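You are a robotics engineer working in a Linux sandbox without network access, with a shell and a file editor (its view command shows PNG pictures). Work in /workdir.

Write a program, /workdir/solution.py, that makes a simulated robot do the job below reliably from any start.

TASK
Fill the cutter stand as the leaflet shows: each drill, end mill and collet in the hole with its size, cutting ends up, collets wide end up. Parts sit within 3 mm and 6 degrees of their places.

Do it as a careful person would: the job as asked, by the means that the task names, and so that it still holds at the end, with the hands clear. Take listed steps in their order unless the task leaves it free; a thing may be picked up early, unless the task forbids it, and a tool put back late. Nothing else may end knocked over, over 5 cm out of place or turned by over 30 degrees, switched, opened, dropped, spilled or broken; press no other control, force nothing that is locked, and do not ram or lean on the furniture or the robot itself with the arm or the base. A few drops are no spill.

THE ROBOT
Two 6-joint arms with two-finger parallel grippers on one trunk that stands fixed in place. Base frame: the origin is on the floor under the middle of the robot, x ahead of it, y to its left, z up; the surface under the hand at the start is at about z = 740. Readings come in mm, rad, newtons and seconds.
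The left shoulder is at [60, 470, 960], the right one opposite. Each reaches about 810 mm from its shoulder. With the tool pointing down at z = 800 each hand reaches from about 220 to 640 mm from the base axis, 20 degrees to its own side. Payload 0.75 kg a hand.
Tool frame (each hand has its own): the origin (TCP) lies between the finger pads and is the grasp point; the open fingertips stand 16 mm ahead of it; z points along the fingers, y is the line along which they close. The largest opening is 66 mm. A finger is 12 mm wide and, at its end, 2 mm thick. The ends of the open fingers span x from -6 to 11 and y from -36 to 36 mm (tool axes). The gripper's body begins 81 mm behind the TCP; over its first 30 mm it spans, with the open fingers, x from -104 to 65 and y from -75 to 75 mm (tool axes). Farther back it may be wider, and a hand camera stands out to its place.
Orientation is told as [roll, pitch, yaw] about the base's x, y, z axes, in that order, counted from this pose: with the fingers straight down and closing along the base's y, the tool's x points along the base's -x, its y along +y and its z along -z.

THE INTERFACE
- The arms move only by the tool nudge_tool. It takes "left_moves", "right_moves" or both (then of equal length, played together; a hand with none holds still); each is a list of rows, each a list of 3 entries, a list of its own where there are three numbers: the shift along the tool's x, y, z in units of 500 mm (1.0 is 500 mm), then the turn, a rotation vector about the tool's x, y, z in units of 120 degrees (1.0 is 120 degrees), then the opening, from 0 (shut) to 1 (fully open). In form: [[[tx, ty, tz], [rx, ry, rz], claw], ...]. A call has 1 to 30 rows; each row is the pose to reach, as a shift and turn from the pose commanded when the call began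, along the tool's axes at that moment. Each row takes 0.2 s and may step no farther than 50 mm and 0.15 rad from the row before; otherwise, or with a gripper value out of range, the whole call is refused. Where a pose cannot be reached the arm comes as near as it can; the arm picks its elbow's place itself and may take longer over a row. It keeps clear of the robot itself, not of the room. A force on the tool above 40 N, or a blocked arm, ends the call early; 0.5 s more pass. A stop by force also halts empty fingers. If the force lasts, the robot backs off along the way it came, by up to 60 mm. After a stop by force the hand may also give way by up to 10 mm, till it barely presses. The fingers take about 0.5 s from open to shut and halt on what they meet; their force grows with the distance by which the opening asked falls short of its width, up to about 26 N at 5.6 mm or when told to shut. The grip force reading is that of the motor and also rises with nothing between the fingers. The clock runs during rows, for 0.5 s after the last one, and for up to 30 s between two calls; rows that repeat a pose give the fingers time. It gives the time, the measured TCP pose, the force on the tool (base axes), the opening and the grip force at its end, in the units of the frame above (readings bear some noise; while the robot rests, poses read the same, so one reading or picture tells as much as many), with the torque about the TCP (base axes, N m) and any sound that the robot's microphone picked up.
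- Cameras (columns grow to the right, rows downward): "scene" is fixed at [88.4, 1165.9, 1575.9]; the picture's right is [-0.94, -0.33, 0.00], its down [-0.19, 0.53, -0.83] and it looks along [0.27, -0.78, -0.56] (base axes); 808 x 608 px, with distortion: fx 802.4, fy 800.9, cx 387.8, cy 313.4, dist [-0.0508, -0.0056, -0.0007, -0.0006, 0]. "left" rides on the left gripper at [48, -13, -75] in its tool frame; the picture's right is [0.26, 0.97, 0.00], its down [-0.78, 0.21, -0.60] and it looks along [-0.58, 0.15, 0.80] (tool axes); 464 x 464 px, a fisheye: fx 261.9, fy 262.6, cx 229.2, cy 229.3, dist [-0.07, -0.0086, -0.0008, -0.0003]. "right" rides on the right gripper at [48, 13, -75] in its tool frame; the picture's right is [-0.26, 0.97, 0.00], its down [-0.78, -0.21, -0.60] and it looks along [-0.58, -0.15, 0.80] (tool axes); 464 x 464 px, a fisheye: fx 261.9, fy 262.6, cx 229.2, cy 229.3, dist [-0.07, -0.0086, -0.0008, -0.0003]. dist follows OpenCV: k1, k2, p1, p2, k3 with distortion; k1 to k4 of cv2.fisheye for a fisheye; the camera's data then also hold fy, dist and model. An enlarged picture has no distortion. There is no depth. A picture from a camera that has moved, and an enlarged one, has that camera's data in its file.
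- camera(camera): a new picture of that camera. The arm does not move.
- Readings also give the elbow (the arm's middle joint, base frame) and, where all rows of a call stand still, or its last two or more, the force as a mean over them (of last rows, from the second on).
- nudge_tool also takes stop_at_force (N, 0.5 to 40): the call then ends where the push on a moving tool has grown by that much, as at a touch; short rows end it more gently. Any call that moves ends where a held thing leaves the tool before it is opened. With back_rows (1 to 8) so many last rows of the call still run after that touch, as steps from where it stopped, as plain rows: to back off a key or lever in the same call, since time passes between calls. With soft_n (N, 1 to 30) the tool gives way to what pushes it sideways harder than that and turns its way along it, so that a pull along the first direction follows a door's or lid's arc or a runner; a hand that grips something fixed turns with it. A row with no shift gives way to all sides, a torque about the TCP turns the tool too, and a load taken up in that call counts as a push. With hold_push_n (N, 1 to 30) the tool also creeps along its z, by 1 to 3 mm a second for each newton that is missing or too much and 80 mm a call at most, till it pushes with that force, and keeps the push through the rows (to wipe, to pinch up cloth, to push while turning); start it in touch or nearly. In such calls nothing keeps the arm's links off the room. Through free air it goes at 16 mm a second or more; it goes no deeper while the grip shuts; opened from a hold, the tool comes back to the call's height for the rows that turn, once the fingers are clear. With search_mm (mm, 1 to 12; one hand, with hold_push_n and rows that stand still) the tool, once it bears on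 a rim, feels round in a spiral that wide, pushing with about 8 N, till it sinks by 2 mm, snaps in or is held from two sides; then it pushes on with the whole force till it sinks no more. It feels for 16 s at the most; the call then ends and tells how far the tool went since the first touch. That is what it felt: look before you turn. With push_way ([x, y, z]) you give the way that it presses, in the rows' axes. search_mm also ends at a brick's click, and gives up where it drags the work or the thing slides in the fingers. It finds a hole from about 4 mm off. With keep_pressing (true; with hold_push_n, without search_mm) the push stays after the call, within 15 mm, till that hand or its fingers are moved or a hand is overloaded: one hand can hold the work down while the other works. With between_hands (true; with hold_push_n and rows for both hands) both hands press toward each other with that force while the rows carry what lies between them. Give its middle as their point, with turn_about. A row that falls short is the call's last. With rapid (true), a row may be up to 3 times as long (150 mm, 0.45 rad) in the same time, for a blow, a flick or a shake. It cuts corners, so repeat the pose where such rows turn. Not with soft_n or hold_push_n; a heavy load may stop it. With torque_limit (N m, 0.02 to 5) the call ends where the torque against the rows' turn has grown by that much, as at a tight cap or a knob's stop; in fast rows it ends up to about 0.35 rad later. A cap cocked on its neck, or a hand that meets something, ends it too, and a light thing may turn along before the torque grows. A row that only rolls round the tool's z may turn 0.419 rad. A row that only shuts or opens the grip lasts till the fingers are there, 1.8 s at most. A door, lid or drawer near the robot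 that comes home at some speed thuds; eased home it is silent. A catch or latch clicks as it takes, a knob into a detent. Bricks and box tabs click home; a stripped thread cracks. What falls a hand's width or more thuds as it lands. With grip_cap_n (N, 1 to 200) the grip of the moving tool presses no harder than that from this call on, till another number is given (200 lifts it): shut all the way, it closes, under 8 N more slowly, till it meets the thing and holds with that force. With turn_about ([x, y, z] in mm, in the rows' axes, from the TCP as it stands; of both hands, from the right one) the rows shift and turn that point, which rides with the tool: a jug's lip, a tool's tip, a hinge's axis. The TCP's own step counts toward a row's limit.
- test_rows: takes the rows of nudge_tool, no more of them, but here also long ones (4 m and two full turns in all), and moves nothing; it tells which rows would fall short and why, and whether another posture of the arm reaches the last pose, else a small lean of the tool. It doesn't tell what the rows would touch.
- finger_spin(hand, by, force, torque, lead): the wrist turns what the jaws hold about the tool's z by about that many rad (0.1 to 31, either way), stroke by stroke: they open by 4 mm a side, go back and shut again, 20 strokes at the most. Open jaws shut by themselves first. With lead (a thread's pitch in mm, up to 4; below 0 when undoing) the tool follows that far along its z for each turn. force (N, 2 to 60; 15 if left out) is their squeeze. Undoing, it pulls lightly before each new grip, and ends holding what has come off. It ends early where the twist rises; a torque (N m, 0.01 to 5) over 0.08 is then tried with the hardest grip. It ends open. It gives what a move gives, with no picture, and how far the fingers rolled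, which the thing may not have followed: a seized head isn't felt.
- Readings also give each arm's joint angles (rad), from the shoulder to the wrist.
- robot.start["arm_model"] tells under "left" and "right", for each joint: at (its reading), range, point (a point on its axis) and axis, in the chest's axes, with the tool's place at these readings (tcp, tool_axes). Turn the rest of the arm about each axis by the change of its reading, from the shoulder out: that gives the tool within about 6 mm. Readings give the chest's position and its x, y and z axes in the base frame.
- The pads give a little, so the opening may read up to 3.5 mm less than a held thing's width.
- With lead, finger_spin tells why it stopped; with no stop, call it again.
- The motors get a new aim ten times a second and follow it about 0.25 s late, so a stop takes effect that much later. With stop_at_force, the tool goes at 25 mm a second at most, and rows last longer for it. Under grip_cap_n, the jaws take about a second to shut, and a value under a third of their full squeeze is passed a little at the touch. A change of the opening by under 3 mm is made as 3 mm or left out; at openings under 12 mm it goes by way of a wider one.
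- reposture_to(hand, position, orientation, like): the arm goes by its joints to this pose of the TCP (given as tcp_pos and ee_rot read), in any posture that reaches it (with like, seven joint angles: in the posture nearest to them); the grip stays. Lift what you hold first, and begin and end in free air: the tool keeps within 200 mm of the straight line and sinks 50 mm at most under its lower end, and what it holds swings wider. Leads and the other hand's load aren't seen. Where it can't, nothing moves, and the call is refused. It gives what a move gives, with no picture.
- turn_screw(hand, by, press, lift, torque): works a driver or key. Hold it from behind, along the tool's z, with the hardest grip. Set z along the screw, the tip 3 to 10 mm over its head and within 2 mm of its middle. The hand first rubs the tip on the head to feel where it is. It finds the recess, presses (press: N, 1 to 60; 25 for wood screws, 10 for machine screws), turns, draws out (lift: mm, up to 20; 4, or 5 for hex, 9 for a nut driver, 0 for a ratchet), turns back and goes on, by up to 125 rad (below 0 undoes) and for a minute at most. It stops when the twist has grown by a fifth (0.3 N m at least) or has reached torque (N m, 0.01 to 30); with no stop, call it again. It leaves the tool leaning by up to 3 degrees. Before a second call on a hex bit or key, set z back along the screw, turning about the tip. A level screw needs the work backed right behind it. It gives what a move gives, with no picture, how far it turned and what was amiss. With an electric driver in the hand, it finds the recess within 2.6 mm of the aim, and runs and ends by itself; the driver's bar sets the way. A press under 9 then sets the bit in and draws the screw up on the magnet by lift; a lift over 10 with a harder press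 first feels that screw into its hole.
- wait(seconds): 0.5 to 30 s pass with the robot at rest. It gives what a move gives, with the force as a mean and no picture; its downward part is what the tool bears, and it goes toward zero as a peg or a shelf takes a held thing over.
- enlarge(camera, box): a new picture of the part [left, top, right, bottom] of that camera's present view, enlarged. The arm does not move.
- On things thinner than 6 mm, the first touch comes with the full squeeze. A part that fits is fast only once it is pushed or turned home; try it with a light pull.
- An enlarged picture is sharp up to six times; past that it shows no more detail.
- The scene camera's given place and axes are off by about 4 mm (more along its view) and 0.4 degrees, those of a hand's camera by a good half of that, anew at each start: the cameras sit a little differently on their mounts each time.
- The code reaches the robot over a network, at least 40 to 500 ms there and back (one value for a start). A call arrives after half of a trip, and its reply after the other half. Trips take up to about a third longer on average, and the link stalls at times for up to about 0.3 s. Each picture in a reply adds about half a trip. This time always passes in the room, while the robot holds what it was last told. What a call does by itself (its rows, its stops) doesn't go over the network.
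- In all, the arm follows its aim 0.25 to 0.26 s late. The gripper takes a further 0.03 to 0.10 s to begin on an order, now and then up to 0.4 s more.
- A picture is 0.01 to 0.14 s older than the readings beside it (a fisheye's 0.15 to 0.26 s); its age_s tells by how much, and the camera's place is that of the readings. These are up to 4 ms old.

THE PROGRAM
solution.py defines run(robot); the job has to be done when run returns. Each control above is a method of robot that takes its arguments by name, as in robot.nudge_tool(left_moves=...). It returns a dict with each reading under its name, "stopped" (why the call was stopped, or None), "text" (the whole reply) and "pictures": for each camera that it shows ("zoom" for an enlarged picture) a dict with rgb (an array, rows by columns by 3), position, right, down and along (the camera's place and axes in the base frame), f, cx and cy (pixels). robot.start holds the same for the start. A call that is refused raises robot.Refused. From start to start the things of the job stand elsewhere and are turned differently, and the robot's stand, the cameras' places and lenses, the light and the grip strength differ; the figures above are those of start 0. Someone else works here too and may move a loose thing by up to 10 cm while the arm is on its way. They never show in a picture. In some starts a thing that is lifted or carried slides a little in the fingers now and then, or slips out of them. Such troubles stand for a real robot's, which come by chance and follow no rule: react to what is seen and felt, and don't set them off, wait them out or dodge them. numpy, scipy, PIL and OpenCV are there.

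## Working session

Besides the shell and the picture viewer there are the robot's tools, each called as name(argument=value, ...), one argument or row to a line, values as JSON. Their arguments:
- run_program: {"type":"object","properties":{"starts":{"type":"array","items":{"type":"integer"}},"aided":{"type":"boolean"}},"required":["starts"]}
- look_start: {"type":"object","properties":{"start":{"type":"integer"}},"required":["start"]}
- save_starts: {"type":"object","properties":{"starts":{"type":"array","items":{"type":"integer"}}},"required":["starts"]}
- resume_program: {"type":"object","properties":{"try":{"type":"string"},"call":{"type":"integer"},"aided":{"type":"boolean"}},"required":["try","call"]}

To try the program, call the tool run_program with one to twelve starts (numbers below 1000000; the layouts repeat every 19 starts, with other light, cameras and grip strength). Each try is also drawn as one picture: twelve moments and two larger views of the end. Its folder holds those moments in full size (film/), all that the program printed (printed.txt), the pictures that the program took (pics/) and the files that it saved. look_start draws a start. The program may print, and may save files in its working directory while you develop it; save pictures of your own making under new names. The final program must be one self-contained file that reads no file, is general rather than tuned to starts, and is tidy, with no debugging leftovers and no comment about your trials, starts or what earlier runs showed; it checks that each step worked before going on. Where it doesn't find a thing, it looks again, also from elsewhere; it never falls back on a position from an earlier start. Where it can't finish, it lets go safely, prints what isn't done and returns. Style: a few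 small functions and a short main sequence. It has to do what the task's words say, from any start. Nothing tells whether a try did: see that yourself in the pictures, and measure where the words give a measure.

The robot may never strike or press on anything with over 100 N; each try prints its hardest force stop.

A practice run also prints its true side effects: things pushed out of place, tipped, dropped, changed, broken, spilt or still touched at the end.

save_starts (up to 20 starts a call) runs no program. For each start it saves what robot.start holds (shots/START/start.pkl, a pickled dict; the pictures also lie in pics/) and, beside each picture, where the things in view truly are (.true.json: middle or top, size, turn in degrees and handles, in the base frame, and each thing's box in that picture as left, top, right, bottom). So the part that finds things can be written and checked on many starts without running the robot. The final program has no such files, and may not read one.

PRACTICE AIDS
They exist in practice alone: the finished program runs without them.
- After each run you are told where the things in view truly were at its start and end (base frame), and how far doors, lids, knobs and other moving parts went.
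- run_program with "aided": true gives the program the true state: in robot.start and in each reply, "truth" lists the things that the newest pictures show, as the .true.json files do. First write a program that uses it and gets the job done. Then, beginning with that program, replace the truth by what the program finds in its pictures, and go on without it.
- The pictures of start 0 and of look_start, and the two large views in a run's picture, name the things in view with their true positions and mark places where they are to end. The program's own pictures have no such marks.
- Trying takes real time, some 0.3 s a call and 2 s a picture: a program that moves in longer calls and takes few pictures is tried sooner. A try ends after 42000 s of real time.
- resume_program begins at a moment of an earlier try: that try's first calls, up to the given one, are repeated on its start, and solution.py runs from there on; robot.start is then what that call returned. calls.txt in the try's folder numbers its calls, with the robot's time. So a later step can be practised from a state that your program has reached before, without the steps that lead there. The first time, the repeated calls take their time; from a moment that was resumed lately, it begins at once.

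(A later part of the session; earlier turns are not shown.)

```bash
cd /workdir; cat src/10_head.py src/20_geometry.py src/40_arm.py
```

```text
"""Fill the cutter stand as its leaflet shows: drills, then end mills, then collets.

Lengths are in mm. Places are told in the stand's frame: its origin is under the stand's middle,
on the mat, with x toward the drills' row, y toward the small sizes and z up.
"""
import contextlib
import copy
import functools
from dataclasses import dataclass

import cv2
import numpy as np
from scipy.optimize import least_squares
from scipy.spatial.transform import Rotation

MAX_OPENING = 66.0
MAT_HEIGHT = 754.0

# The parts, named by kind and size, and the stand's holes
DRILL, MILL, COLLET = "drill", "end mill", "collet"
HOLES = {**{(DRILL, 6 + i): np.array([57.0, 111 - 37 * i, 50]) for i in range(7)},
         **{(MILL, 6 + 2 * i): np.array([7.0, 105 - 42 * i, 36]) for i in range(6)},
         **{(COLLET, 6 + 2 * i): np.array([-43.0, 105 - 42 * i, 22]) for i in range(6)}}
HOLE_DEPTH = {DRILL: 30.5, MILL: 20.5, COLLET: 14.0}
LENGTHS = dict(zip(HOLES, [93, 109, 117, 125, 133, 142, 151, 57, 63, 72, 83, 87, 92] + [34] * 6))
COLLET_RADIUS = 13.0
COLLET_RINGS = [(0, 9.3), (23, 12.5), (27, 13), (34, 10.3)]  # its edges: height and radius
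COLLET_TAPER = np.radians(8)
LABEL_OFFSET = np.array([-23.0, 0, 0])

# The board and what is fixed to it, as boxes (lowest corner, highest corner)
TABLE = -14.0
MAT = np.array([[-190, -405, TABLE], [130, 407, 0]])
STEPS = np.array([[[x, -135, 0], [x + 50, 135, top]] for x, top in ((-75, 22), (-25, 36), (25, 50))], float)
RAILS = {DRILL: np.array([[[x - 5, 162, 0], [x + 5, 405, 18]] for x in (-62.5, -2.5)]),
         MILL: np.array([[[x - 5, -399, 0], [x + 5, -167, 18]] for x in (21.5, 57.5)])}
GROOVES = np.r_[178 + 35 * np.arange(7), -183 - 40 * np.arange(6)]  # where, along y, the rails are notched
TRAYS = np.array([[[x - 18, -372, 0], [x + 18, -179, 7]] for x in (-129, -64)], float)
CLEATS = np.array([[[-20, y - 5, 0], [20, y + 5, 10]] for y in (-141, 141)]
                  + [[[-86, y - 20, 0], [-76, y + 20, 10]] for y in (-75, 75)], float)
WOOD = np.vstack([STEPS, *RAILS.values(), TRAYS, CLEATS])

# The part of the table on which a fallen part is sought: beside the mat, but not behind it at the leaflet
TABLE_TOP = np.array([[[-215, -640, TABLE], [135, 640, TABLE]], [[0, -640, TABLE], [300, -330, TABLE]],
                      [[0, 330, TABLE], [300, 640, TABLE]]])

# The plinth that bears the arms, in the robot's base frame
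PLINTH = np.array([[[-400, -700, 0], [176, 700, 830]]], float)


# ---------------------------------------------------------------- geometry

EX, EY, EZ = np.eye(3)


def unit(v):
    return v / np.linalg.norm(v, axis=-1, keepdims=True)


def turn(axis, angle=1.0):
    """Rotation matrices for one or many rotation vectors axis * angle."""
    vectors = np.asarray(angle, float)[..., None] * axis
    return Rotation.from_rotvec(vectors.reshape(-1, 3)).as_matrix().reshape(vectors.shape + (3,))


def turn_of(R):
    return Rotation.from_matrix(R).as_rotvec()


def pose(R, p):
    R, p = np.asarray(R, float), np.asarray(p, float)
    T = np.zeros(np.broadcast_shapes(R.shape[:-2], p.shape[:-1]) + (4, 4))
    T[..., :3, :3], T[..., :3, 3], T[..., 3, 3] = R, p, 1
    return T


def inverse(T):
    return np.linalg.inv(T)


def apply(T, points):
    """Points carried by a pose; many poses give one set of points each."""
    points = np.asarray(points, float)
    if points.ndim == 1:
        return T[..., :3, :3] @ points + T[..., :3, 3]
    return points @ np.swapaxes(T[..., :3, :3], -1, -2) + T[..., None, :3, 3]


def shifted(T, by):
    return pose(T[..., :3, :3], T[..., :3, 3] + by)


def drawn_back(T, by):
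    return shifted(T, -by * T[..., :3, 2])


def between(A, B, share):
    """Poses on the straight way from A to B."""
    R = turn(turn_of(B[:3, :3] @ A[:3, :3].T), share) @ A[:3, :3]
    return pose(R, A[:3, 3] + np.asarray(share)[..., None] * (B[:3, 3] - A[:3, 3]))


def facing(yaw, tilt, roll=0.0):
    """Tool axes (degrees): fingers down, rolled, tilted toward the heading yaw."""
    yaw, tilt, roll = np.radians(np.broadcast_arrays(yaw, tilt, roll))
    return turn(EZ, yaw) @ turn(EY, -tilt) @ turn(EZ, roll) @ np.diag([-1.0, 1, -1])


def best(rated):
    """Of tuples that begin with a rating, the one rated highest."""
    return max(rated, key=lambda entry: entry[0])


def choices(*ranges):
    return [a.ravel() for a in np.meshgrid(*ranges, indexing="ij")]


# ---------------------------------------------------------------- kinematics
# Joints: waist, shoulder and elbow pitch, forearm roll, wrist bend, tool roll.

TOOL_AXES = np.array([[0, 0, 1], [0, 1, 0], [-1, 0, 0.0]])


def link_axes(q):
    upper = turn(EZ, q[..., 0]) @ turn(EY, q[..., 1])
    fore = upper @ turn(EY, q[..., 2])
    rolled = fore @ turn(EX, q[..., 3])
    return upper, fore, rolled, rolled @ turn(EY, q[..., 4]) @ turn(EX, q[..., 5])


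def forward(links, q):
    """The tool's pose as seen from the shoulder."""
    upper, fore, _, hand = link_axes(q)
    return pose(hand @ TOOL_AXES,
                links[0] * upper[..., 0] + links[1] * fore[..., 0] + links[2] * hand[..., 0])


def backward(links, T):
    """Joint angles, elbow up; a pose out of reach gives a straight elbow."""
    wrist = T[..., :3, 3] - links[2] * T[..., :3, 2]
    far = np.linalg.norm(wrist, axis=-1)
    elbow = np.arccos(np.clip((far**2 - links[0]**2 - links[1]**2) / (2 * links[0] * links[1]), -1, 1))
    waist = np.arctan2(wrist[..., 1], wrist[..., 0])
    shoulder = -np.arcsin(wrist[..., 2] / far) - np.arctan2(
        links[1] * np.sin(elbow), links[0] + links[1] * np.cos(elbow))
    fore = turn(EZ, waist) @ turn(EY, shoulder + elbow)
    W = np.swapaxes(fore, -1, -2) @ T[..., :3, :3] @ TOOL_AXES.T
    return np.stack([waist, shoulder, elbow, np.arctan2(W[..., 1, 0], -W[..., 2, 0]),
                     np.arccos(np.clip(W[..., 0, 0], -1, 1)), np.arctan2(W[..., 0, 1], W[..., 0, 2])], -1)


def jacobian(links, q):
    """The shift (m) and the turn about the shoulder that each joint gives the tool, in columns."""
    steps = forward(links, q + 1e-5 * np.eye(6)) @ inverse(forward(links, q))
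    return np.c_[steps[:, :3, 3] / 1000, turn_of(steps[:, :3, :3])].T / 1e-5


def weight_torque(q):
    """Roughly what the arm's own weight does to each joint, in N m."""
    upper, fore, rolled, hand = link_axes(q)
    m3 = 0.9 * (90 * hand[..., 0] + 15 * hand[..., 2])
    m2 = m3 + 420 * fore[..., 0]
    m1 = m2 + 686 * upper[..., 0]
    pairs = [(m1, EZ), (m1, upper[..., 1]), (m2, upper[..., 1]),
             (m3, fore[..., 0]), (m3, rolled[..., 1]), (m3, hand[..., 0])]
    return np.stack([(np.cross(m, -9.81e-3 * EZ) * axis).sum(-1) for m, axis in pairs], -1)


def joint_room(q):
    """How far (rad) the joints stay from their limits, a straight elbow or wrist, and too low a forearm."""
    low = np.array([-1.55, -2.9, 0.2, -2.9, 0.25, -2.95])
    high = np.array([1.55, -0.17, 2.8, 2.9, 2.15, 2.95])
    wrist_height = -300 * (np.sin(q[..., 1]) + np.sin(q[..., 1] + q[..., 2]))
    return np.minimum(np.minimum(q - low, high - q).min(-1), (wrist_height + 95) / 150)


# ---------------------------------------------------------------- an arm

# Spread of an arm's errors: shoulder shift and turn, joint zeros, joint flex, camera shift and turn.
ERROR_SPREAD = np.array([20, 20, 5, 0.004, 0.004, 0.05] + [1e-6, 0.02, 0.02, 0.04, 0.04, 0.04]
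                        + [1e-6, 0.001, 0.002, 0.006, 0.006, 0.006] + [2.5, 2.5, 3.5, 0.004, 0.004, 0.004])
# How a joint trails its command: by its load (rad per N m), by friction (rad, and more under load), by chance.
SAG = np.array([0, 2.55, 2.45, 12.5, 6.7, 0]) / 1000
FRICTION = np.array([5.3, 3.2, 3.2, 3.6, 3.1, 4.5]) / 1000
FRICTION_BY_LOAD = 0.0011
JITTER = np.array([1.8, 2.2, 3.4, 4.5, 3.0, 4.5]) / 1000


class Arm:
    """One arm with its camera. Poses are true ones in the stand's frame, by a model fitted on the labels."""

    def __init__(self, robot, side, parts):
        self.robot, self.side, self.parts, self.reply = robot, side, parts, robot.start
        self.sign = 1 if side == "left" else -1
        model = robot.start["arm_model"][side]
        points = np.array([model["point"][i] for i in (1, 3, 5)] + [model["tcp"]])
        self.links = np.linalg.norm(np.diff(points, axis=0), axis=1)
        self.shoulder = pose(np.eye(3), points[0] + np.round(robot.start["chest position"]))
        self.base = np.eye(4)
        self.errors = np.zeros(len(ERROR_SPREAD))
        self.mount, self.tint, self.sightings = None, None, []
        self.opening, self.friction, self.doubt = MAX_OPENING, FRICTION, np.eye(12) * 0.001**2
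        self.guess_command()
        self.other, self.stops = None, []  # the other arm, and the poses at which this one was stopped
        self.held, self.grasp = None, None  # the part in the fingers and its ends in the tool's frame

    # What the readings mean

    def reading(self, name):
        return self.reply[f"{self.side}_{name}"]

    def read_pose(self):
        R = Rotation.from_euler("xyz", self.reading("ee_rot")).as_matrix()
        return pose(R @ facing(0, 0), self.reading("tcp_pos"))

    def joints(self):
        return backward(self.links, inverse(self.shoulder) @ self.read_pose())

    def root(self, errors):
        return self.base @ self.shoulder @ pose(turn(errors[3:6]), errors[:3])

    def tool(self, q=None, errors=None):
        """Where the tool truly is at these joint readings."""
        q = self.joints() if q is None else q
        e = self.errors if errors is None else errors
        return self.root(e) @ forward(self.links, q + e[6:12] + e[12:18] * weight_torque(q))

    def inward(self, T):
        """The level direction from a pose to the shoulder."""
        return unit((self.root(self.errors) - T)[:3, 3] * [1, 1, 0])

    def eye(self, errors=None):
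        """The camera's pose in the tool's frame."""
        e = self.errors if errors is None else errors
        return self.mount @ pose(turn(e[21:24]), e[18:21])

    def solve(self, T):
        """The joint readings at which the tool truly has this pose."""
        q = backward(self.links, inverse(self.root(self.errors)) @ T) - self.errors[6:12]
        return q - self.errors[12:18] * weight_torque(q)

    def refit(self):
        """Fit the arm's errors to all labels that its camera has seen."""
        q = np.array([s[0] for s in self.sightings])
        which = np.concatenate([[i] * len(s[1]) for i, s in enumerate(self.sightings)])
        places, rays = (np.vstack([s[k] for s in self.sightings]) for k in (1, 2))

        def misfit(x):
            errors = x * ERROR_SPREAD
            cameras = inverse(self.tool(q, errors) @ self.eye(errors))[which]
            miss = np.cross(rays, apply(cameras, places[:, None])[:, 0]).ravel() / 0.5
            return np.append(miss / (1 + miss**2 / 4) ** 0.25, x)

        self.errors = least_squares(misfit, self.errors / ERROR_SPREAD, method="lm", xtol=1e-4).x * ERROR_SPREAD

    # Looking

    def look(self):
        """A picture from the hand at rest."""
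        self.reply = self.robot.wait(seconds=0.5)
        return self.view_of(self.robot.camera(camera=self.side)["pictures"][self.side])

    def zoom(self, points, least=80):
        """An enlarged picture of some points in the room."""
        lens = self.robot.start["pictures"][self.side]
        uv = project(lens, apply(inverse(self.tool() @ self.eye()), points))
        half = np.clip(np.ptp(uv, axis=0).max() / 2, least / 2, 150)
        middle = np.clip((uv.min(0) + uv.max(0)) / 2, half, np.array(lens["rgb"].shape[1::-1]) - half)
        box = [int(v) for v in (*(middle - half), *(middle + half))]
        return self.view_of(self.robot.enlarge(camera=self.side, box=box)["pictures"]["zoom"])

    def view_of(self, picture):
        if self.mount is None:
            self.mount = inverse(self.read_pose()) @ camera_pose(picture)
        q = backward(self.links, inverse(self.shoulder) @ camera_pose(picture) @ inverse(self.mount))
        view = View(picture, self.tool(q) @ self.eye())
        self.tint = mat_tint(view.rgb, self.tint)
        view.q, view.tool, view.opening, view.tint = q, self.tool(q), self.reading("finger_gap"), self.tint
        return view

    def learn(self, view, reaches=(3,), least=3):
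        """Improve the model with the labels in a view; tells whether there were enough."""
        known, errors = self.sightings, self.errors
        for reach in reaches:
            places, seen = find_labels(view, reach)
            if len(places) < least:
                self.sightings, self.errors = known, errors
                break
            self.sightings = known + [(view.q, places, unit(apply(inverse(view.place), seen)))]
            self.refit()
            view.tool, view.place = self.tool(view.q), self.tool(view.q) @ self.eye()
        return self.sightings is not known

    # Free room

    def balls(self, opening=None):
        hand = hand_balls(self.sign, round(self.opening if opening is None else opening))
        return hand if self.held is None else np.vstack([hand, rod_balls(self.grasp, self.held.radius)])

    def obstacles(self, but=None):
        """The parts that lie or stand about, as rods; a lost one might be standing in its hole."""
        return [(p.home() if p.ends is None else p.ends, p.radius) for p in self.parts
                if (p.ends is not None or p.is_lost) and p not in (but, self.held, self.other.held)]

    def clearance(self, T, balls, but=None):
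        """The least gap between balls that ride on the poses T and the scenery, the plinth and the parts."""
        p = apply(T, balls[:, :3])
        gaps = [scenery_distance(p), box_distance(apply(self.shoulder @ inverse(self.root(self.errors)), p), PLINTH)]
        gaps += [rod_distance(p, *rod) for rod in self.obstacles(but)]
        return (np.min(gaps, axis=0) - balls[:, 3]).min(-1)

    def gap_to_other(self, T, balls):
        theirs, place = self.other.balls(), self.other.tool()
        if np.linalg.norm(T[..., :3, 3] - place[:3, 3], axis=-1).min() > 450:
            return np.full(T.shape[:-2], np.inf)
        theirs = np.c_[apply(place, theirs[:, :3]), theirs[:, 3]]
        return ball_gap(apply(T, balls[:, :3]), balls[:, 3], theirs).min(-1)

    def leeway(self, q):
        T, balls = self.tool(q), self.balls()
        return np.minimum(self.clearance(T, balls), self.gap_to_other(T, balls))

    def is_free(self, start, end, margin):
        """Whether the way by the joints keeps the margin, or near its ends nearly as much room as they have."""
        far = np.linalg.norm(np.diff(self.tool(np.array([start, end]))[:, :3, 3], axis=0))
        far += 150 * np.abs(end - start).max()
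        share = np.linspace(0, 1, int(far / 20) + 4)
        gaps = self.leeway(start + share[:, None] * (end - start))
        needed = np.minimum(gaps[0] - 1 + 0.08 * far * share, gaps[-1] - 1 + 0.08 * far * (1 - share))
        return (gaps >= np.minimum(needed, margin)).all()

    def route(self, T, margin):
        """The shortest free way to a pose, as joint readings, by way of raised poses where need be; or None."""
        def raised(T):
            q = self.solve(np.array([shifted(T, up * EZ + far * self.inward(T)) for up, far in (
                (0, 0), (50, 0), (50, 20), (40, 70), (110, 30), (100, 140), (190, 80), (230, 170))]))
            return [q[0], *q[1:][(joint_room(q[1:]) > 0) & (self.leeway(q[1:]) > margin)]]

        outs, ins = raised(self.tool()), raised(T)
        free_outs = [q for q in outs if q is outs[0] or self.is_free(outs[0], q, margin)]
        free_ins = [q for q in ins if q is ins[0] or self.is_free(q, ins[0], margin)]
        ways = [np.array([outs[0], a, b, ins[0]]) for a in free_outs for b in free_ins]
        ways.sort(key=lambda way: np.linalg.norm(np.diff(way, axis=0), axis=1).sum())
        return next((list(way[1:]) for way in ways if self.is_free(way[1], way[2], margin)), None)

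    # Moving

    def aim(self, q, way=0):
        """The command that holds the joints at these readings, or brings them there if they come that way."""
        torque = weight_torque(q)
        return q - SAG * torque + way * (self.friction + FRICTION_BY_LOAD * np.abs(torque))

    def guess_command(self):
        """Take the present command, which is never told, from the readings; later moves will refine it."""
        self.command = self.aim(self.joints())
        spread = jacobian(self.links, self.command) * 0.01
        self.doubt[:6], self.doubt[:, :6] = 0, 0
        self.doubt[:6, :6] = spread @ spread.T

    def send(self, commands):
        """Run rows of joint commands; a call that stops early raises Trouble."""
        for first in range(0, len(commands), 30):
            chunk = np.array(commands[first:first + 30])
            steps = inverse(forward(self.links, self.command)) @ forward(self.links, chunk)
            rows = [[(T[:3, 3] / 500).tolist(), (np.degrees(turn_of(T[:3, :3])) / 120).tolist(),
                     float(self.opening / MAX_OPENING)] for T in steps]
            try:
                self.reply = self.other.reply = self.robot.nudge_tool(**{f"{self.side}_moves": rows})
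            except self.robot.Refused as refusal:
                raise Trouble(f"the {self.side} arm's move was refused: {refusal}") from refusal
            self.command = chunk[-1]
            if self.reply["stopped"] or "out of reach" in self.reply["text"]:
                self.guess_command()
                self.stops.append(self.tool())
                raise Trouble(f"the {self.side} arm stopped: {self.reply['stopped'] or 'out of reach'}")

    def follow(self, path, in_air=True):
        """Bring the joint readings along a path, leading each joint by what its friction holds back."""
        start = here = self.joints()
        if joint_room(np.array(path)).min() < min(-0.12, joint_room(start) - 0.02):
            raise Trouble(f"the {self.side} arm cannot take that way")
        way, commands = np.zeros(6), []
        for q in path:
            moves = np.abs(q - here) > 0.0004
            way = np.where(moves, np.sign(q - here), way)
            if not commands:
                commands.append(self.aim(here, way))
            here = np.where(moves, q, here)
            commands.append(self.aim(here, way))
        self.send(self.in_small_steps(commands + commands[-1:] * 2 + [self.aim(here)]))
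        if in_air:
            self.learn_lag(way * ((here - start) * way > 0.006), self.joints() - here)

    def in_small_steps(self, commands):
        rows = [self.command]
        for q in commands:
            step = inverse(forward(self.links, rows[-1])) @ forward(self.links, q)
            count = max(np.linalg.norm(step[:3, 3]) / 42, np.linalg.norm(turn_of(step[:3, :3])) / 0.125)
            rows += list(np.linspace(rows[-1], q, int(count) + 2)[1:])
        return rows[1:]

    def learn_lag(self, way, missed):
        """Kalman update of the commanded pose and of the joints' friction, from how a move fell out."""
        telling = way != 0
        H = np.c_[inverse(jacobian(self.links, self.command)), -np.diag(way)][telling]
        self.doubt[:6, :6] += np.eye(6) * 0.0001**2
        gain = self.doubt @ H.T @ inverse(H @ self.doubt @ H.T + np.diag(JITTER[telling] ** 2))
        change = gain @ missed[telling]
        self.doubt -= gain @ H @ self.doubt
        self.friction = self.friction + change[6:]
        self.command = backward(self.links, pose(turn(change[3:6]), 1000 * change[:3]) @ forward(self.links, self.command))

    def swing(self, stops):
        """Go through some joint readings, starting and stopping gently."""
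        path = [self.joints()]
        for end in stops:
            start = path[-1]
            poses = forward(self.links, np.linspace(start, end, 9))
            length = np.linalg.norm(np.diff(poses[:, :3, 3], axis=0), axis=1).sum()
            if np.abs(end - start).max() > 0.004:
                count = int(max(length / 26, np.abs(end - start).max() / 0.085)) + 3
                share = 0.5 - 0.5 * np.cos(np.linspace(0, np.pi, count + 1)[1:])
                path += list(start + share[:, None] * (end - start))
        if len(path) > 1:
            self.follow(path[1:])

    def go(self, T, margin=22.0):
        """Go to a pose, keeping clear of everything known."""
        way = self.route(T, margin) or self.route(T, margin / 2)
        if way is None:
            raise Trouble(f"the {self.side} arm finds no free way")
        self.swing(way)

    def slide(self, T, step=6.0, in_air=True):
        """Go to a pose along a straight line."""
        start = self.tool()
        length = np.linalg.norm((T - start)[:3, 3]) + 150 * np.linalg.norm(turn_of(T[:3, :3] @ start[:3, :3].T))
        count = int(length / step) + 2
        self.follow(self.solve(between(start, T, np.arange(1, count + 1) / count)), in_air)

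    def stir(self, start, end, point):
        """Press on from one pose to another while the command circles, to shake a carried point free of friction."""
        q, row = self.solve(between(start, end, np.linspace(0, 1, 18))), np.arange(18)
        moves = (apply(self.tool(q[0] + 1e-4 * np.eye(3, 6)), point) - apply(self.tool(q[0]), point)) / 1e-4
        radius = 5.5 * np.minimum.reduce([(row + 1) / 2, (17 - row) / 3, np.ones(18)])
        circle = radius[:, None] * (turn(EZ, 0.4 * np.pi * row) @ EX) @ inverse(moves) @ np.eye(3, 6)
        self.send(self.in_small_steps(self.aim(q + circle, np.sign(q[-1] - q[0]) * [0, 0.4, 0, 1, 1, 1])))

    def grip(self, opening):
        self.opening = float(np.clip(opening, 0, MAX_OPENING))
        self.send([self.command] * 4)

    def rest_joints(self, inward=0.0):
        return backward(self.links, pose(facing(0, 0), [270, 0, 90])) - [self.sign * inward, 0, 0, 0, 0, 0]

    def park(self):
        self.go(self.tool(self.rest_joints()))
```

```bash
cd /workdir; cat src/58_checks.py src/60_steps.py src/70_main.py
```

```text
# ---------------------------------------------------------------- checks

IN_HAND_SPREAD = [1.2, 0.015, 1.3, 0.035, 1.5]


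def is_empty(arm):
    """Whether fingers that were told to shut have nothing between them."""
    return arm.reading("finger_gap") < 1.5


def check_place(arm, part, T):
    """From above the pose T for taking a part, see that it is still there, and just where."""
    view = arm.look()
    if part.kind == COLLET and part.stance:
        found = find_bores(view, max(part.ends, key=EZ.dot), 12, 0.5)
        if found and identify_collet(arm, found[0][0]) is part:
            return
    elif part.kind == COLLET:
        score, ends = locate_fallen(arm, part.ends.mean(0), 6)
        if score > 0.3 and axis_of(ends) @ axis_of(part.ends) > 0.9:
            part.ends = ends
            return
    else:
        fit = ShankFit(part, apply(inverse(T), part.ends), [2, 0.02, 0.7, 0.01, 2])
        if fit.use_sides(view.told_in(T), (2, 25), 5) > 0.45 and fit.use_outer_rim(view.told_in(T), 7) > 0.55:
            part.ends = apply(T, fit.ends())
            return
    found_here_again = part.lost_at is not None and np.linalg.norm(part.ends.mean(0)[:2] - part.lost_at) < 3
    if not found_here_again:
        part.lose()
        raise Trouble(f"the {part} is not where it was")


def check_held(arm):
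    if is_empty(arm):
        raise Trouble(f"the {arm.held} has left the fingers")


def shank_view(arm):
    """A close picture of the held cutter's shank, told in the tool's frame."""
    shank = apply(arm.tool(), arm.grasp[0] + np.outer([-8, 30], axis_of(arm.grasp)))
    view = arm.zoom(box_round(shank, arm.held.radius + 4))
    return view.told_in(view.tool)


def measure_shank(view, part, grasp):
    """A held cutter's ends in the tool's frame; None if its shank is not made out."""
    fit = ShankFit(part, grasp, IN_HAND_SPREAD)
    length = min(30, fit.reach - 9)
    fit.use_sides(view, (length / 3, length), 4.5)
    for leeway in (2.5, 1.2):
        if not fit.use_first_rim(view, 0.65 * length):
            return None
        strength = fit.use_sides(view, (2, length), leeway)
    return fit.ends() if strength > 0.35 else None


def measure_collet(view, grasp):
    """A held collet's ends in the tool's frame, from where along its axis its rings show."""
    field = edge_field(view.rgb)

    def match(ends):
        rings = collet_edges(view.place[:3, 3], ends)[:len(COLLET_RINGS), 1:-1]
        places, weights = pieces(view.pixels(rings)[..., ::-1])
        return (field[tuple(places.T)] @ weights).real

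    return max((grasp - slide * axis_of(grasp) for slide in np.arange(-5, 14, 0.25)), key=match)


def check_grasp(arm):
    """See that the part is still held, and measure how it lies in the fingers; if in doubt, from elsewhere too."""
    for shift in ([-6, 0, 14], [6, 0, 14], None):
        view, before = arm.look(), arm.grasp
        arm.learn(view, least=2)
        check_held(arm)
        if arm.held.kind == COLLET:
            ends = measure_collet(view.told_in(view.tool), before)
        else:
            ends = measure_shank(shank_view(arm), arm.held, before)
        if ends is not None:
            arm.grasp = ends
        if shift is None or ends is not None and np.linalg.norm(ends[0] - before[0]) < 3.5:
            return
        arm.slide(shifted(arm.tool(), shift))


def has_swivelled(arm):
    """Whether a cutter that should be part way into its hole has turned in the fingers instead."""
    if arm.held.kind == COLLET:
        return False
    fit = ShankFit(arm.held, arm.grasp, IN_HAND_SPREAD)
    fit.use_sides(shank_view(arm), (15, min(35, fit.reach - 7)), 4.5)
    return axis_of(fit.ends()) @ axis_of(arm.grasp) < np.cos(0.18)


def shows_seated(arm, part):
    """Whether the hand's camera shows a part standing in its hole."""
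    view, home = arm.look(), part.home()
    if part.kind == COLLET:
        found = find_bores(arm.zoom(box_round(home[1:], 17), 40), home[1], 4, 0.35)
        return any(abs(bore - part.size) < 1 for _, bore, _ in found)
    if part.kind == MILL:
        flutes = np.linspace(home[1] - 13 * EZ, home[1] - 3 * EZ, 10)[:, None] + np.outer(np.linspace(-2, 2, 9), EY)
        return metal(view, flutes)[1].mean() > 0.4
    fit = ShankFit(part, apply(inverse(view.tool), [part.hole, home[1]]), [0.8, 0.015, 0.8, 0.015, 0.1])
    return fit.use_sides(view.told_in(view.tool), (2, 40), 2.5) > 0.64


def check_seat(arm, part):
    """From beside a part's hole, and if in doubt from higher up, see whether it stands there."""
    part.seated = shows_seated(arm, part)
    if not part.seated:
        arm.slide(shifted(arm.tool(), 20 * EZ))
        part.seated = shows_seated(arm, part)
    part.ends = part.home() if part.seated else None


def look_in_hole(arms, part):
    """See whether a lost part has ended up in its hole."""
    standing = Part(part.kind, part.size, part.home())
    _, T, arm = best((*put_pose(arm, part, g, standing.ends)[::-1], arm) for arm in arms for g in grasps(standing))
    arm.other.park()
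    arm.grip(release_opening(part))
    arm.go(drawn_back(T, 50))
    check_seat(arm, part)


def find_again(arms, part):
    """Look for a part where it was last known, and from there outward."""
    middle = np.zeros(2) if part.lost_at is None else part.lost_at
    spots = np.vstack([SPOTS, SPOTS + [25, 50], TABLE_SPOTS, middle])
    spots = spots[np.argsort(np.linalg.norm(spots - middle, axis=1))]
    if part.kind != COLLET:
        search(arms, [part], spots[:3])
    if part.ends is None and np.linalg.norm(middle - part.hole[:2]) < 30:
        look_in_hole(arms, part)
    search(arms, [part], spots)
    if part.ends is None:
        raise Trouble(f"the {part} is not to be found")


# ---------------------------------------------------------------- handling a part

# Where to aim beside a hole's middle, try after try: along the fingers and across them
ASIDES = [(0, 0), (0, 0), (1.3, 0), (-1.3, 0), (0, 1.2), (0, -1.2), (2.5, 0), (-2.5, 0)]
PAD_GIVE = 1.2  # by how much the fingers' gap reads less than what they hold
PUSH_DRIFT = 0.7  # how far the soft arm strays outward as it goes down


def close_on(arm, part):
    """Shut the fingers on a part and check by their gap that they have it."""
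    arm.grip(0)
    gap = arm.reading("finger_gap")
    if abs(gap + PAD_GIVE - 2 * part.radius) > (3.0 if part.kind == COLLET or arm.other.held is part else 1.2):
        arm.grip(pick_opening(part))
        arm.slide(drawn_back(arm.tool(), 45))
        if arm.other.held is not part:
            part.lose()
        raise Trouble(f"the fingers shut to {gap} mm on the {part}")
    arm.held, arm.grasp = part, apply(inverse(arm.tool()), part.ends) * [1, 0, 1]


def let_go(arm, back=35):
    """Open the fingers and draw them off the part."""
    part, arm.held = arm.held, None
    arm.grip(release_opening(part))
    arm.slide(drawn_back(arm.tool(), back))


def take(arm, part, grasp):
    """Pick a part up from where it lies or stands."""
    arm.other.park()
    arm.grip(pick_opening(part))
    T = pick_pose(arm, part, grasp)[0]
    arm.go(shifted(T, 35 * EZ))
    check_place(arm, part, T)
    T, score = pick_pose(arm, part, grasp)
    if score < -0.1:
        raise Trouble(f"there is no room to take the {part}")
    arm.slide(shifted(T, 12 * EZ))
    near_floor = apply(T, 16 * EZ)[2] - floor_under(T[:3, 3]) < 3
    arm.slide(shifted(T, -2 * near_floor * EZ), 4, in_air=not near_floor)
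    close_on(arm, part)
    part.first_place = part.ends if part.first_place is None else part.first_place
    arm.slide(shifted(T, 40 * EZ), in_air=False)
    check_held(arm)


def hand_over(giver, taker):
    """Pass a cutter from one hand to the other."""
    part = giver.held
    G, offer = meeting(giver, taker, best_offer(giver, taker)[1])
    giver.go(G)
    check_grasp(giver)
    T = giver.tool() @ offer
    taker.grip(pick_opening(part))
    taker.go(drawn_back(T, 45))
    check_held(giver)
    taker.slide(drawn_back(T, 15))
    taker.slide(T, 4)
    part.ends = apply(giver.tool(), giver.grasp)
    close_on(taker, part)
    let_go(giver, 55)
    check_held(taker)
    giver.park()


def sink(arm, T, slack):
    """Lower the held part to a pose, stirring it where it catches; tells whether it got within slack of it."""
    def lag():
        return apply(arm.tool() - T, arm.grasp[0])[2]

    arm.slide(T, 2.5, in_air=False)
    if lag() > slack:
        arm.stir(shifted(T, 2 * EZ), shifted(T, -2 * EZ), arm.grasp[0])
    check_held(arm)
    return lag() < slack


def enter_hole(arm, mouth):
    """From the pose with the part's foot in its hole's mouth, get it 11 mm in; tells whether it went."""
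    arm.slide(shifted(mouth, 5 * EZ), 3)
    return sink(arm, shifted(mouth, -6 * EZ), 2.3) and sink(arm, shifted(mouth, -11 * EZ), 4)


def reachable_put(arm, ends):
    T, score = put_pose(arm, arm.held, arm.grasp, ends)
    if score < -0.1:
        raise Trouble(f"the {arm.held} cannot be stood up as it is held")
    return T


def lower_home(arm):
    """From above its hole, bring the held part down into it; tells whether it went."""
    part = arm.held
    for attempt, (along, across) in enumerate(ASIDES):
        check_grasp(arm)
        H = reachable_put(arm, part.home())
        aside = (along * np.cross(H[:3, 1], EZ) + across * H[:3, 1]) * (2 if part.kind == COLLET else 1)
        mouth = shifted(H, HOLE_DEPTH[part.kind] * EZ + aside + PUSH_DRIFT * arm.inward(H))
        if enter_hole(arm, mouth) and (attempt > 3 or not has_swivelled(arm)):
            if part.kind != COLLET:
                sink(arm, shifted(H, 3 * EZ), 8)
            return True
        arm.slide(shifted(mouth, 12 * EZ), 4, in_air=False)
    return False


def insert(arm):
    """Stand the held part in its hole."""
    part = arm.held
    arm.other.park()
    arm.go(shifted(reachable_put(arm, part.home()), (HOLE_DEPTH[part.kind] + 12) * EZ))
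    if not lower_home(arm):
        if part.kind == COLLET:
            set_down(arm)
        raise Trouble(f"the {part} does not go into its hole")
    part.ends, part.lost_at = part.home(), part.hole[:2]
    let_go(arm)
    check_seat(arm, part)
    if not part.seated:
        raise Trouble(f"the {part} does not stand in its hole")


def best_pick(arms, part, but):
    """The best rating, arm and grasp for picking a part up to move it; shallow grasps only where deep ones do not fit."""
    return best((min(pick_pose(arm, part, g, but)[1], most), arm, g) for arm in arms
                for ahead, most in ((8, 2), (11, 0.14), (14, 0.12)) for g in passing_grasps(part, ahead))


def best_way(arms, part, but):
    """The best rating, arm and grasp for taking a part so that it gets home without being put down."""
    puts = [(put_pose(arm, but, g, part.home())[1], arm, g) for arm in arms for g in grasps(part)]
    way = best((min(score, pick_pose(arm, part, g, but)[1]), arm, g) for score, arm, g in puts)
    givers = [arm for arm in arms if any(score > 0 and taker is not arm for score, taker, _ in puts)]
    if way[0] < 0.3 and part.kind != COLLET and givers:
        return best([way, best_pick(givers, part, but)])
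    return way


def relay_spot(arm):
    """The ends at which a hand can best put its part down, so that it can be brought home from there."""
    part = arm.held

    def worth(ends, most):
        moved, line = Part(part.kind, part.size, ends), np.linspace(*ends, 9)
        room = min([rod_distance(line, *rod).min() for rod in arm.obstacles(part)] + [99])
        here = min(pick_pose(arm, moved, arm.grasp, part)[1], room / 45 - 0.3)
        onward = best_way([arm, arm.other], moved, part)[0] if here > 0 else here
        return min(here, max(onward, 0.01 * here), most) + 0.01 * min(here, onward)

    if part.kind == COLLET:
        steady = [part.lying(np.array([x, y, 0.0]), EZ)[::part.stance or 1]
                  for x in (-120, -150) for y in range(-150, 121, 45)]
        rolling = [fallen_collet([-125, y, 12], heading) for y in (-100, -30, 40, 110) for heading in (80, 180, 280)]
    else:
        steady = [part.first_place]
        rolling = [part.lying(np.array([-130, y - way * part.length / 2, part.radius]), way * EY)
                   for y in (-90, 0, 70) for way in (-1, 1)]
    return best([(worth(ends, 2), ends) for ends in steady] + [(worth(ends, 0.1), ends) for ends in rolling])[1]


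def set_down(arm):
    """Put the held part down in a free place."""
    part, ends = arm.held, relay_spot(arm)
    T = pick_pose(arm, Part(part.kind, part.size, ends), arm.grasp, part)[0]
    arm.other.park()
    arm.go(shifted(T, 25 * EZ))
    check_held(arm)
    arm.slide(shifted(T, -1.0 * EZ), 3, in_air=False)
    part.ends = ends
    let_go(arm)


def fetch(arms, part):
    """Pick a part up: so that it can be brought home, else so that it can be put down in a better place."""
    way = best_way(arms, part, part)
    if way[0] < (0.3 if part.kind == COLLET else 0):
        way = best([way, best_pick(arms, part, part)])
    score, arm, grasp = way
    if score > 0:
        take(arm, part, grasp)
        return
    near = [p for p in arm.parts if p.kind == COLLET and p is not part and p.ends is not None and not p.seated
            and rod_distance(p.ends[1], part.ends, part.radius) < 60]
    if not near:
        raise Trouble(f"no hand can take the {part}")
    persist(step_aside, arms, min(near, key=lambda p: rod_distance(p.ends[1], part.ends, part.radius)))


def holder(arms, part):
    return next((arm for arm in arms if arm.held is part), None)


def step_home(arms, part):
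    """Do what brings a part nearer to its hole; tells whether it is there."""
    arm = holder(arms, part)
    if arm is None:
        (find_again if part.ends is None else fetch)(arms, part)
    elif put_pose(arm, part, arm.grasp, part.home())[1] > 0.1:
        insert(arm)
    elif part.kind != COLLET and best_offer(arm, arm.other)[0] > 0:
        hand_over(arm, arm.other)
    else:
        set_down(arm)
    return part.seated


def step_aside(arms, part):
    """Do what brings a collet out of the way; tells whether it is there."""
    arm = holder(arms, part)
    if arm:
        set_down(arm)
    elif part.ends is None:
        find_again(arms, part)
    else:
        _, taker, grasp = best_pick(arms, part, part)
        take(taker, part, grasp)
    return arm is not None


def recover(arms):
    """After a step has failed: note what has left the fingers, and lift the hands clear."""
    for arm in arms:
        arm.reply = arm.robot.wait(seconds=0.5)
        if arm.held and is_empty(arm):
            part, arm.held = arm.held, None
            if arm.other.held is not part:
                part.ends = apply(arm.tool(), arm.grasp)
                part.lose()
    for arm in sorted(arms, key=lambda a: a.held is not None):
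        if arm.leeway(arm.joints()) < 8:
            arm.slide(shifted(arm.tool(), 35 * EZ) if arm.held else drawn_back(arm.tool(), 40), in_air=False)


def persist(step, arms, part):
    """Repeat a step till it tells that it is done; after too many tries or troubles, put the part down and give up."""
    troubles = 0
    for tries in range(30):
        try:
            if troubles < 6 and tries < 24:
                if step(arms, part):
                    return
            elif holder(arms, part):
                set_down(holder(arms, part))
        except Trouble as trouble:
            print(f"Trouble: {trouble}")
            troubles += 1
            with contextlib.suppress(Trouble):
                recover(arms)
    if holder(arms, part):
        raise Trouble(f"there is no safe place for the {part}")


# ---------------------------------------------------------------- the job

ORDER = ([(DRILL, size) for size in (9, 8, 7, 6, 12, 11, 10)] + [(MILL, size) for size in range(16, 5, -2)]
         + [(COLLET, size) for size in range(6, 17, 2)])


def behind_stand(part):
    """Whether a part is a collet that the cutters would shut in, once they stand."""
    return part.kind == COLLET and part.ends is not None and part.ends[0, 0] > 0 and abs(part.ends[0, 1]) < 175


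def fill_stand(robot, arms, parts):
    locate_board(robot, arms)
    for arm in arms:
        calibrate(arm)
        arm.park()
    search(arms, parts, SPOTS)
    for part in filter(behind_stand, parts):
        persist(step_aside, arms, part)
    for part in parts + parts:  # one that was hidden or shut in gets a second turn
        if not part.seated:
            persist(step_home, arms, part)


def run(robot):
    parts = [Part(*name) for name in ORDER]
    left, right = arms = [Arm(robot, side, parts) for side in ("left", "right")]
    left.other, right.other = right, left
    try:
        fill_stand(robot, arms, parts)
    except (Trouble, robot.Refused) as trouble:
        print(f"Giving up: {trouble}")
    for arm in arms:
        with contextlib.suppress(Trouble, robot.Refused):
            arm.park()
    missing = [str(part) for part in parts if not part.seated]
    print(f"Not in the stand: {', '.join(missing)}" if missing else "All parts stand in their holes.")
```

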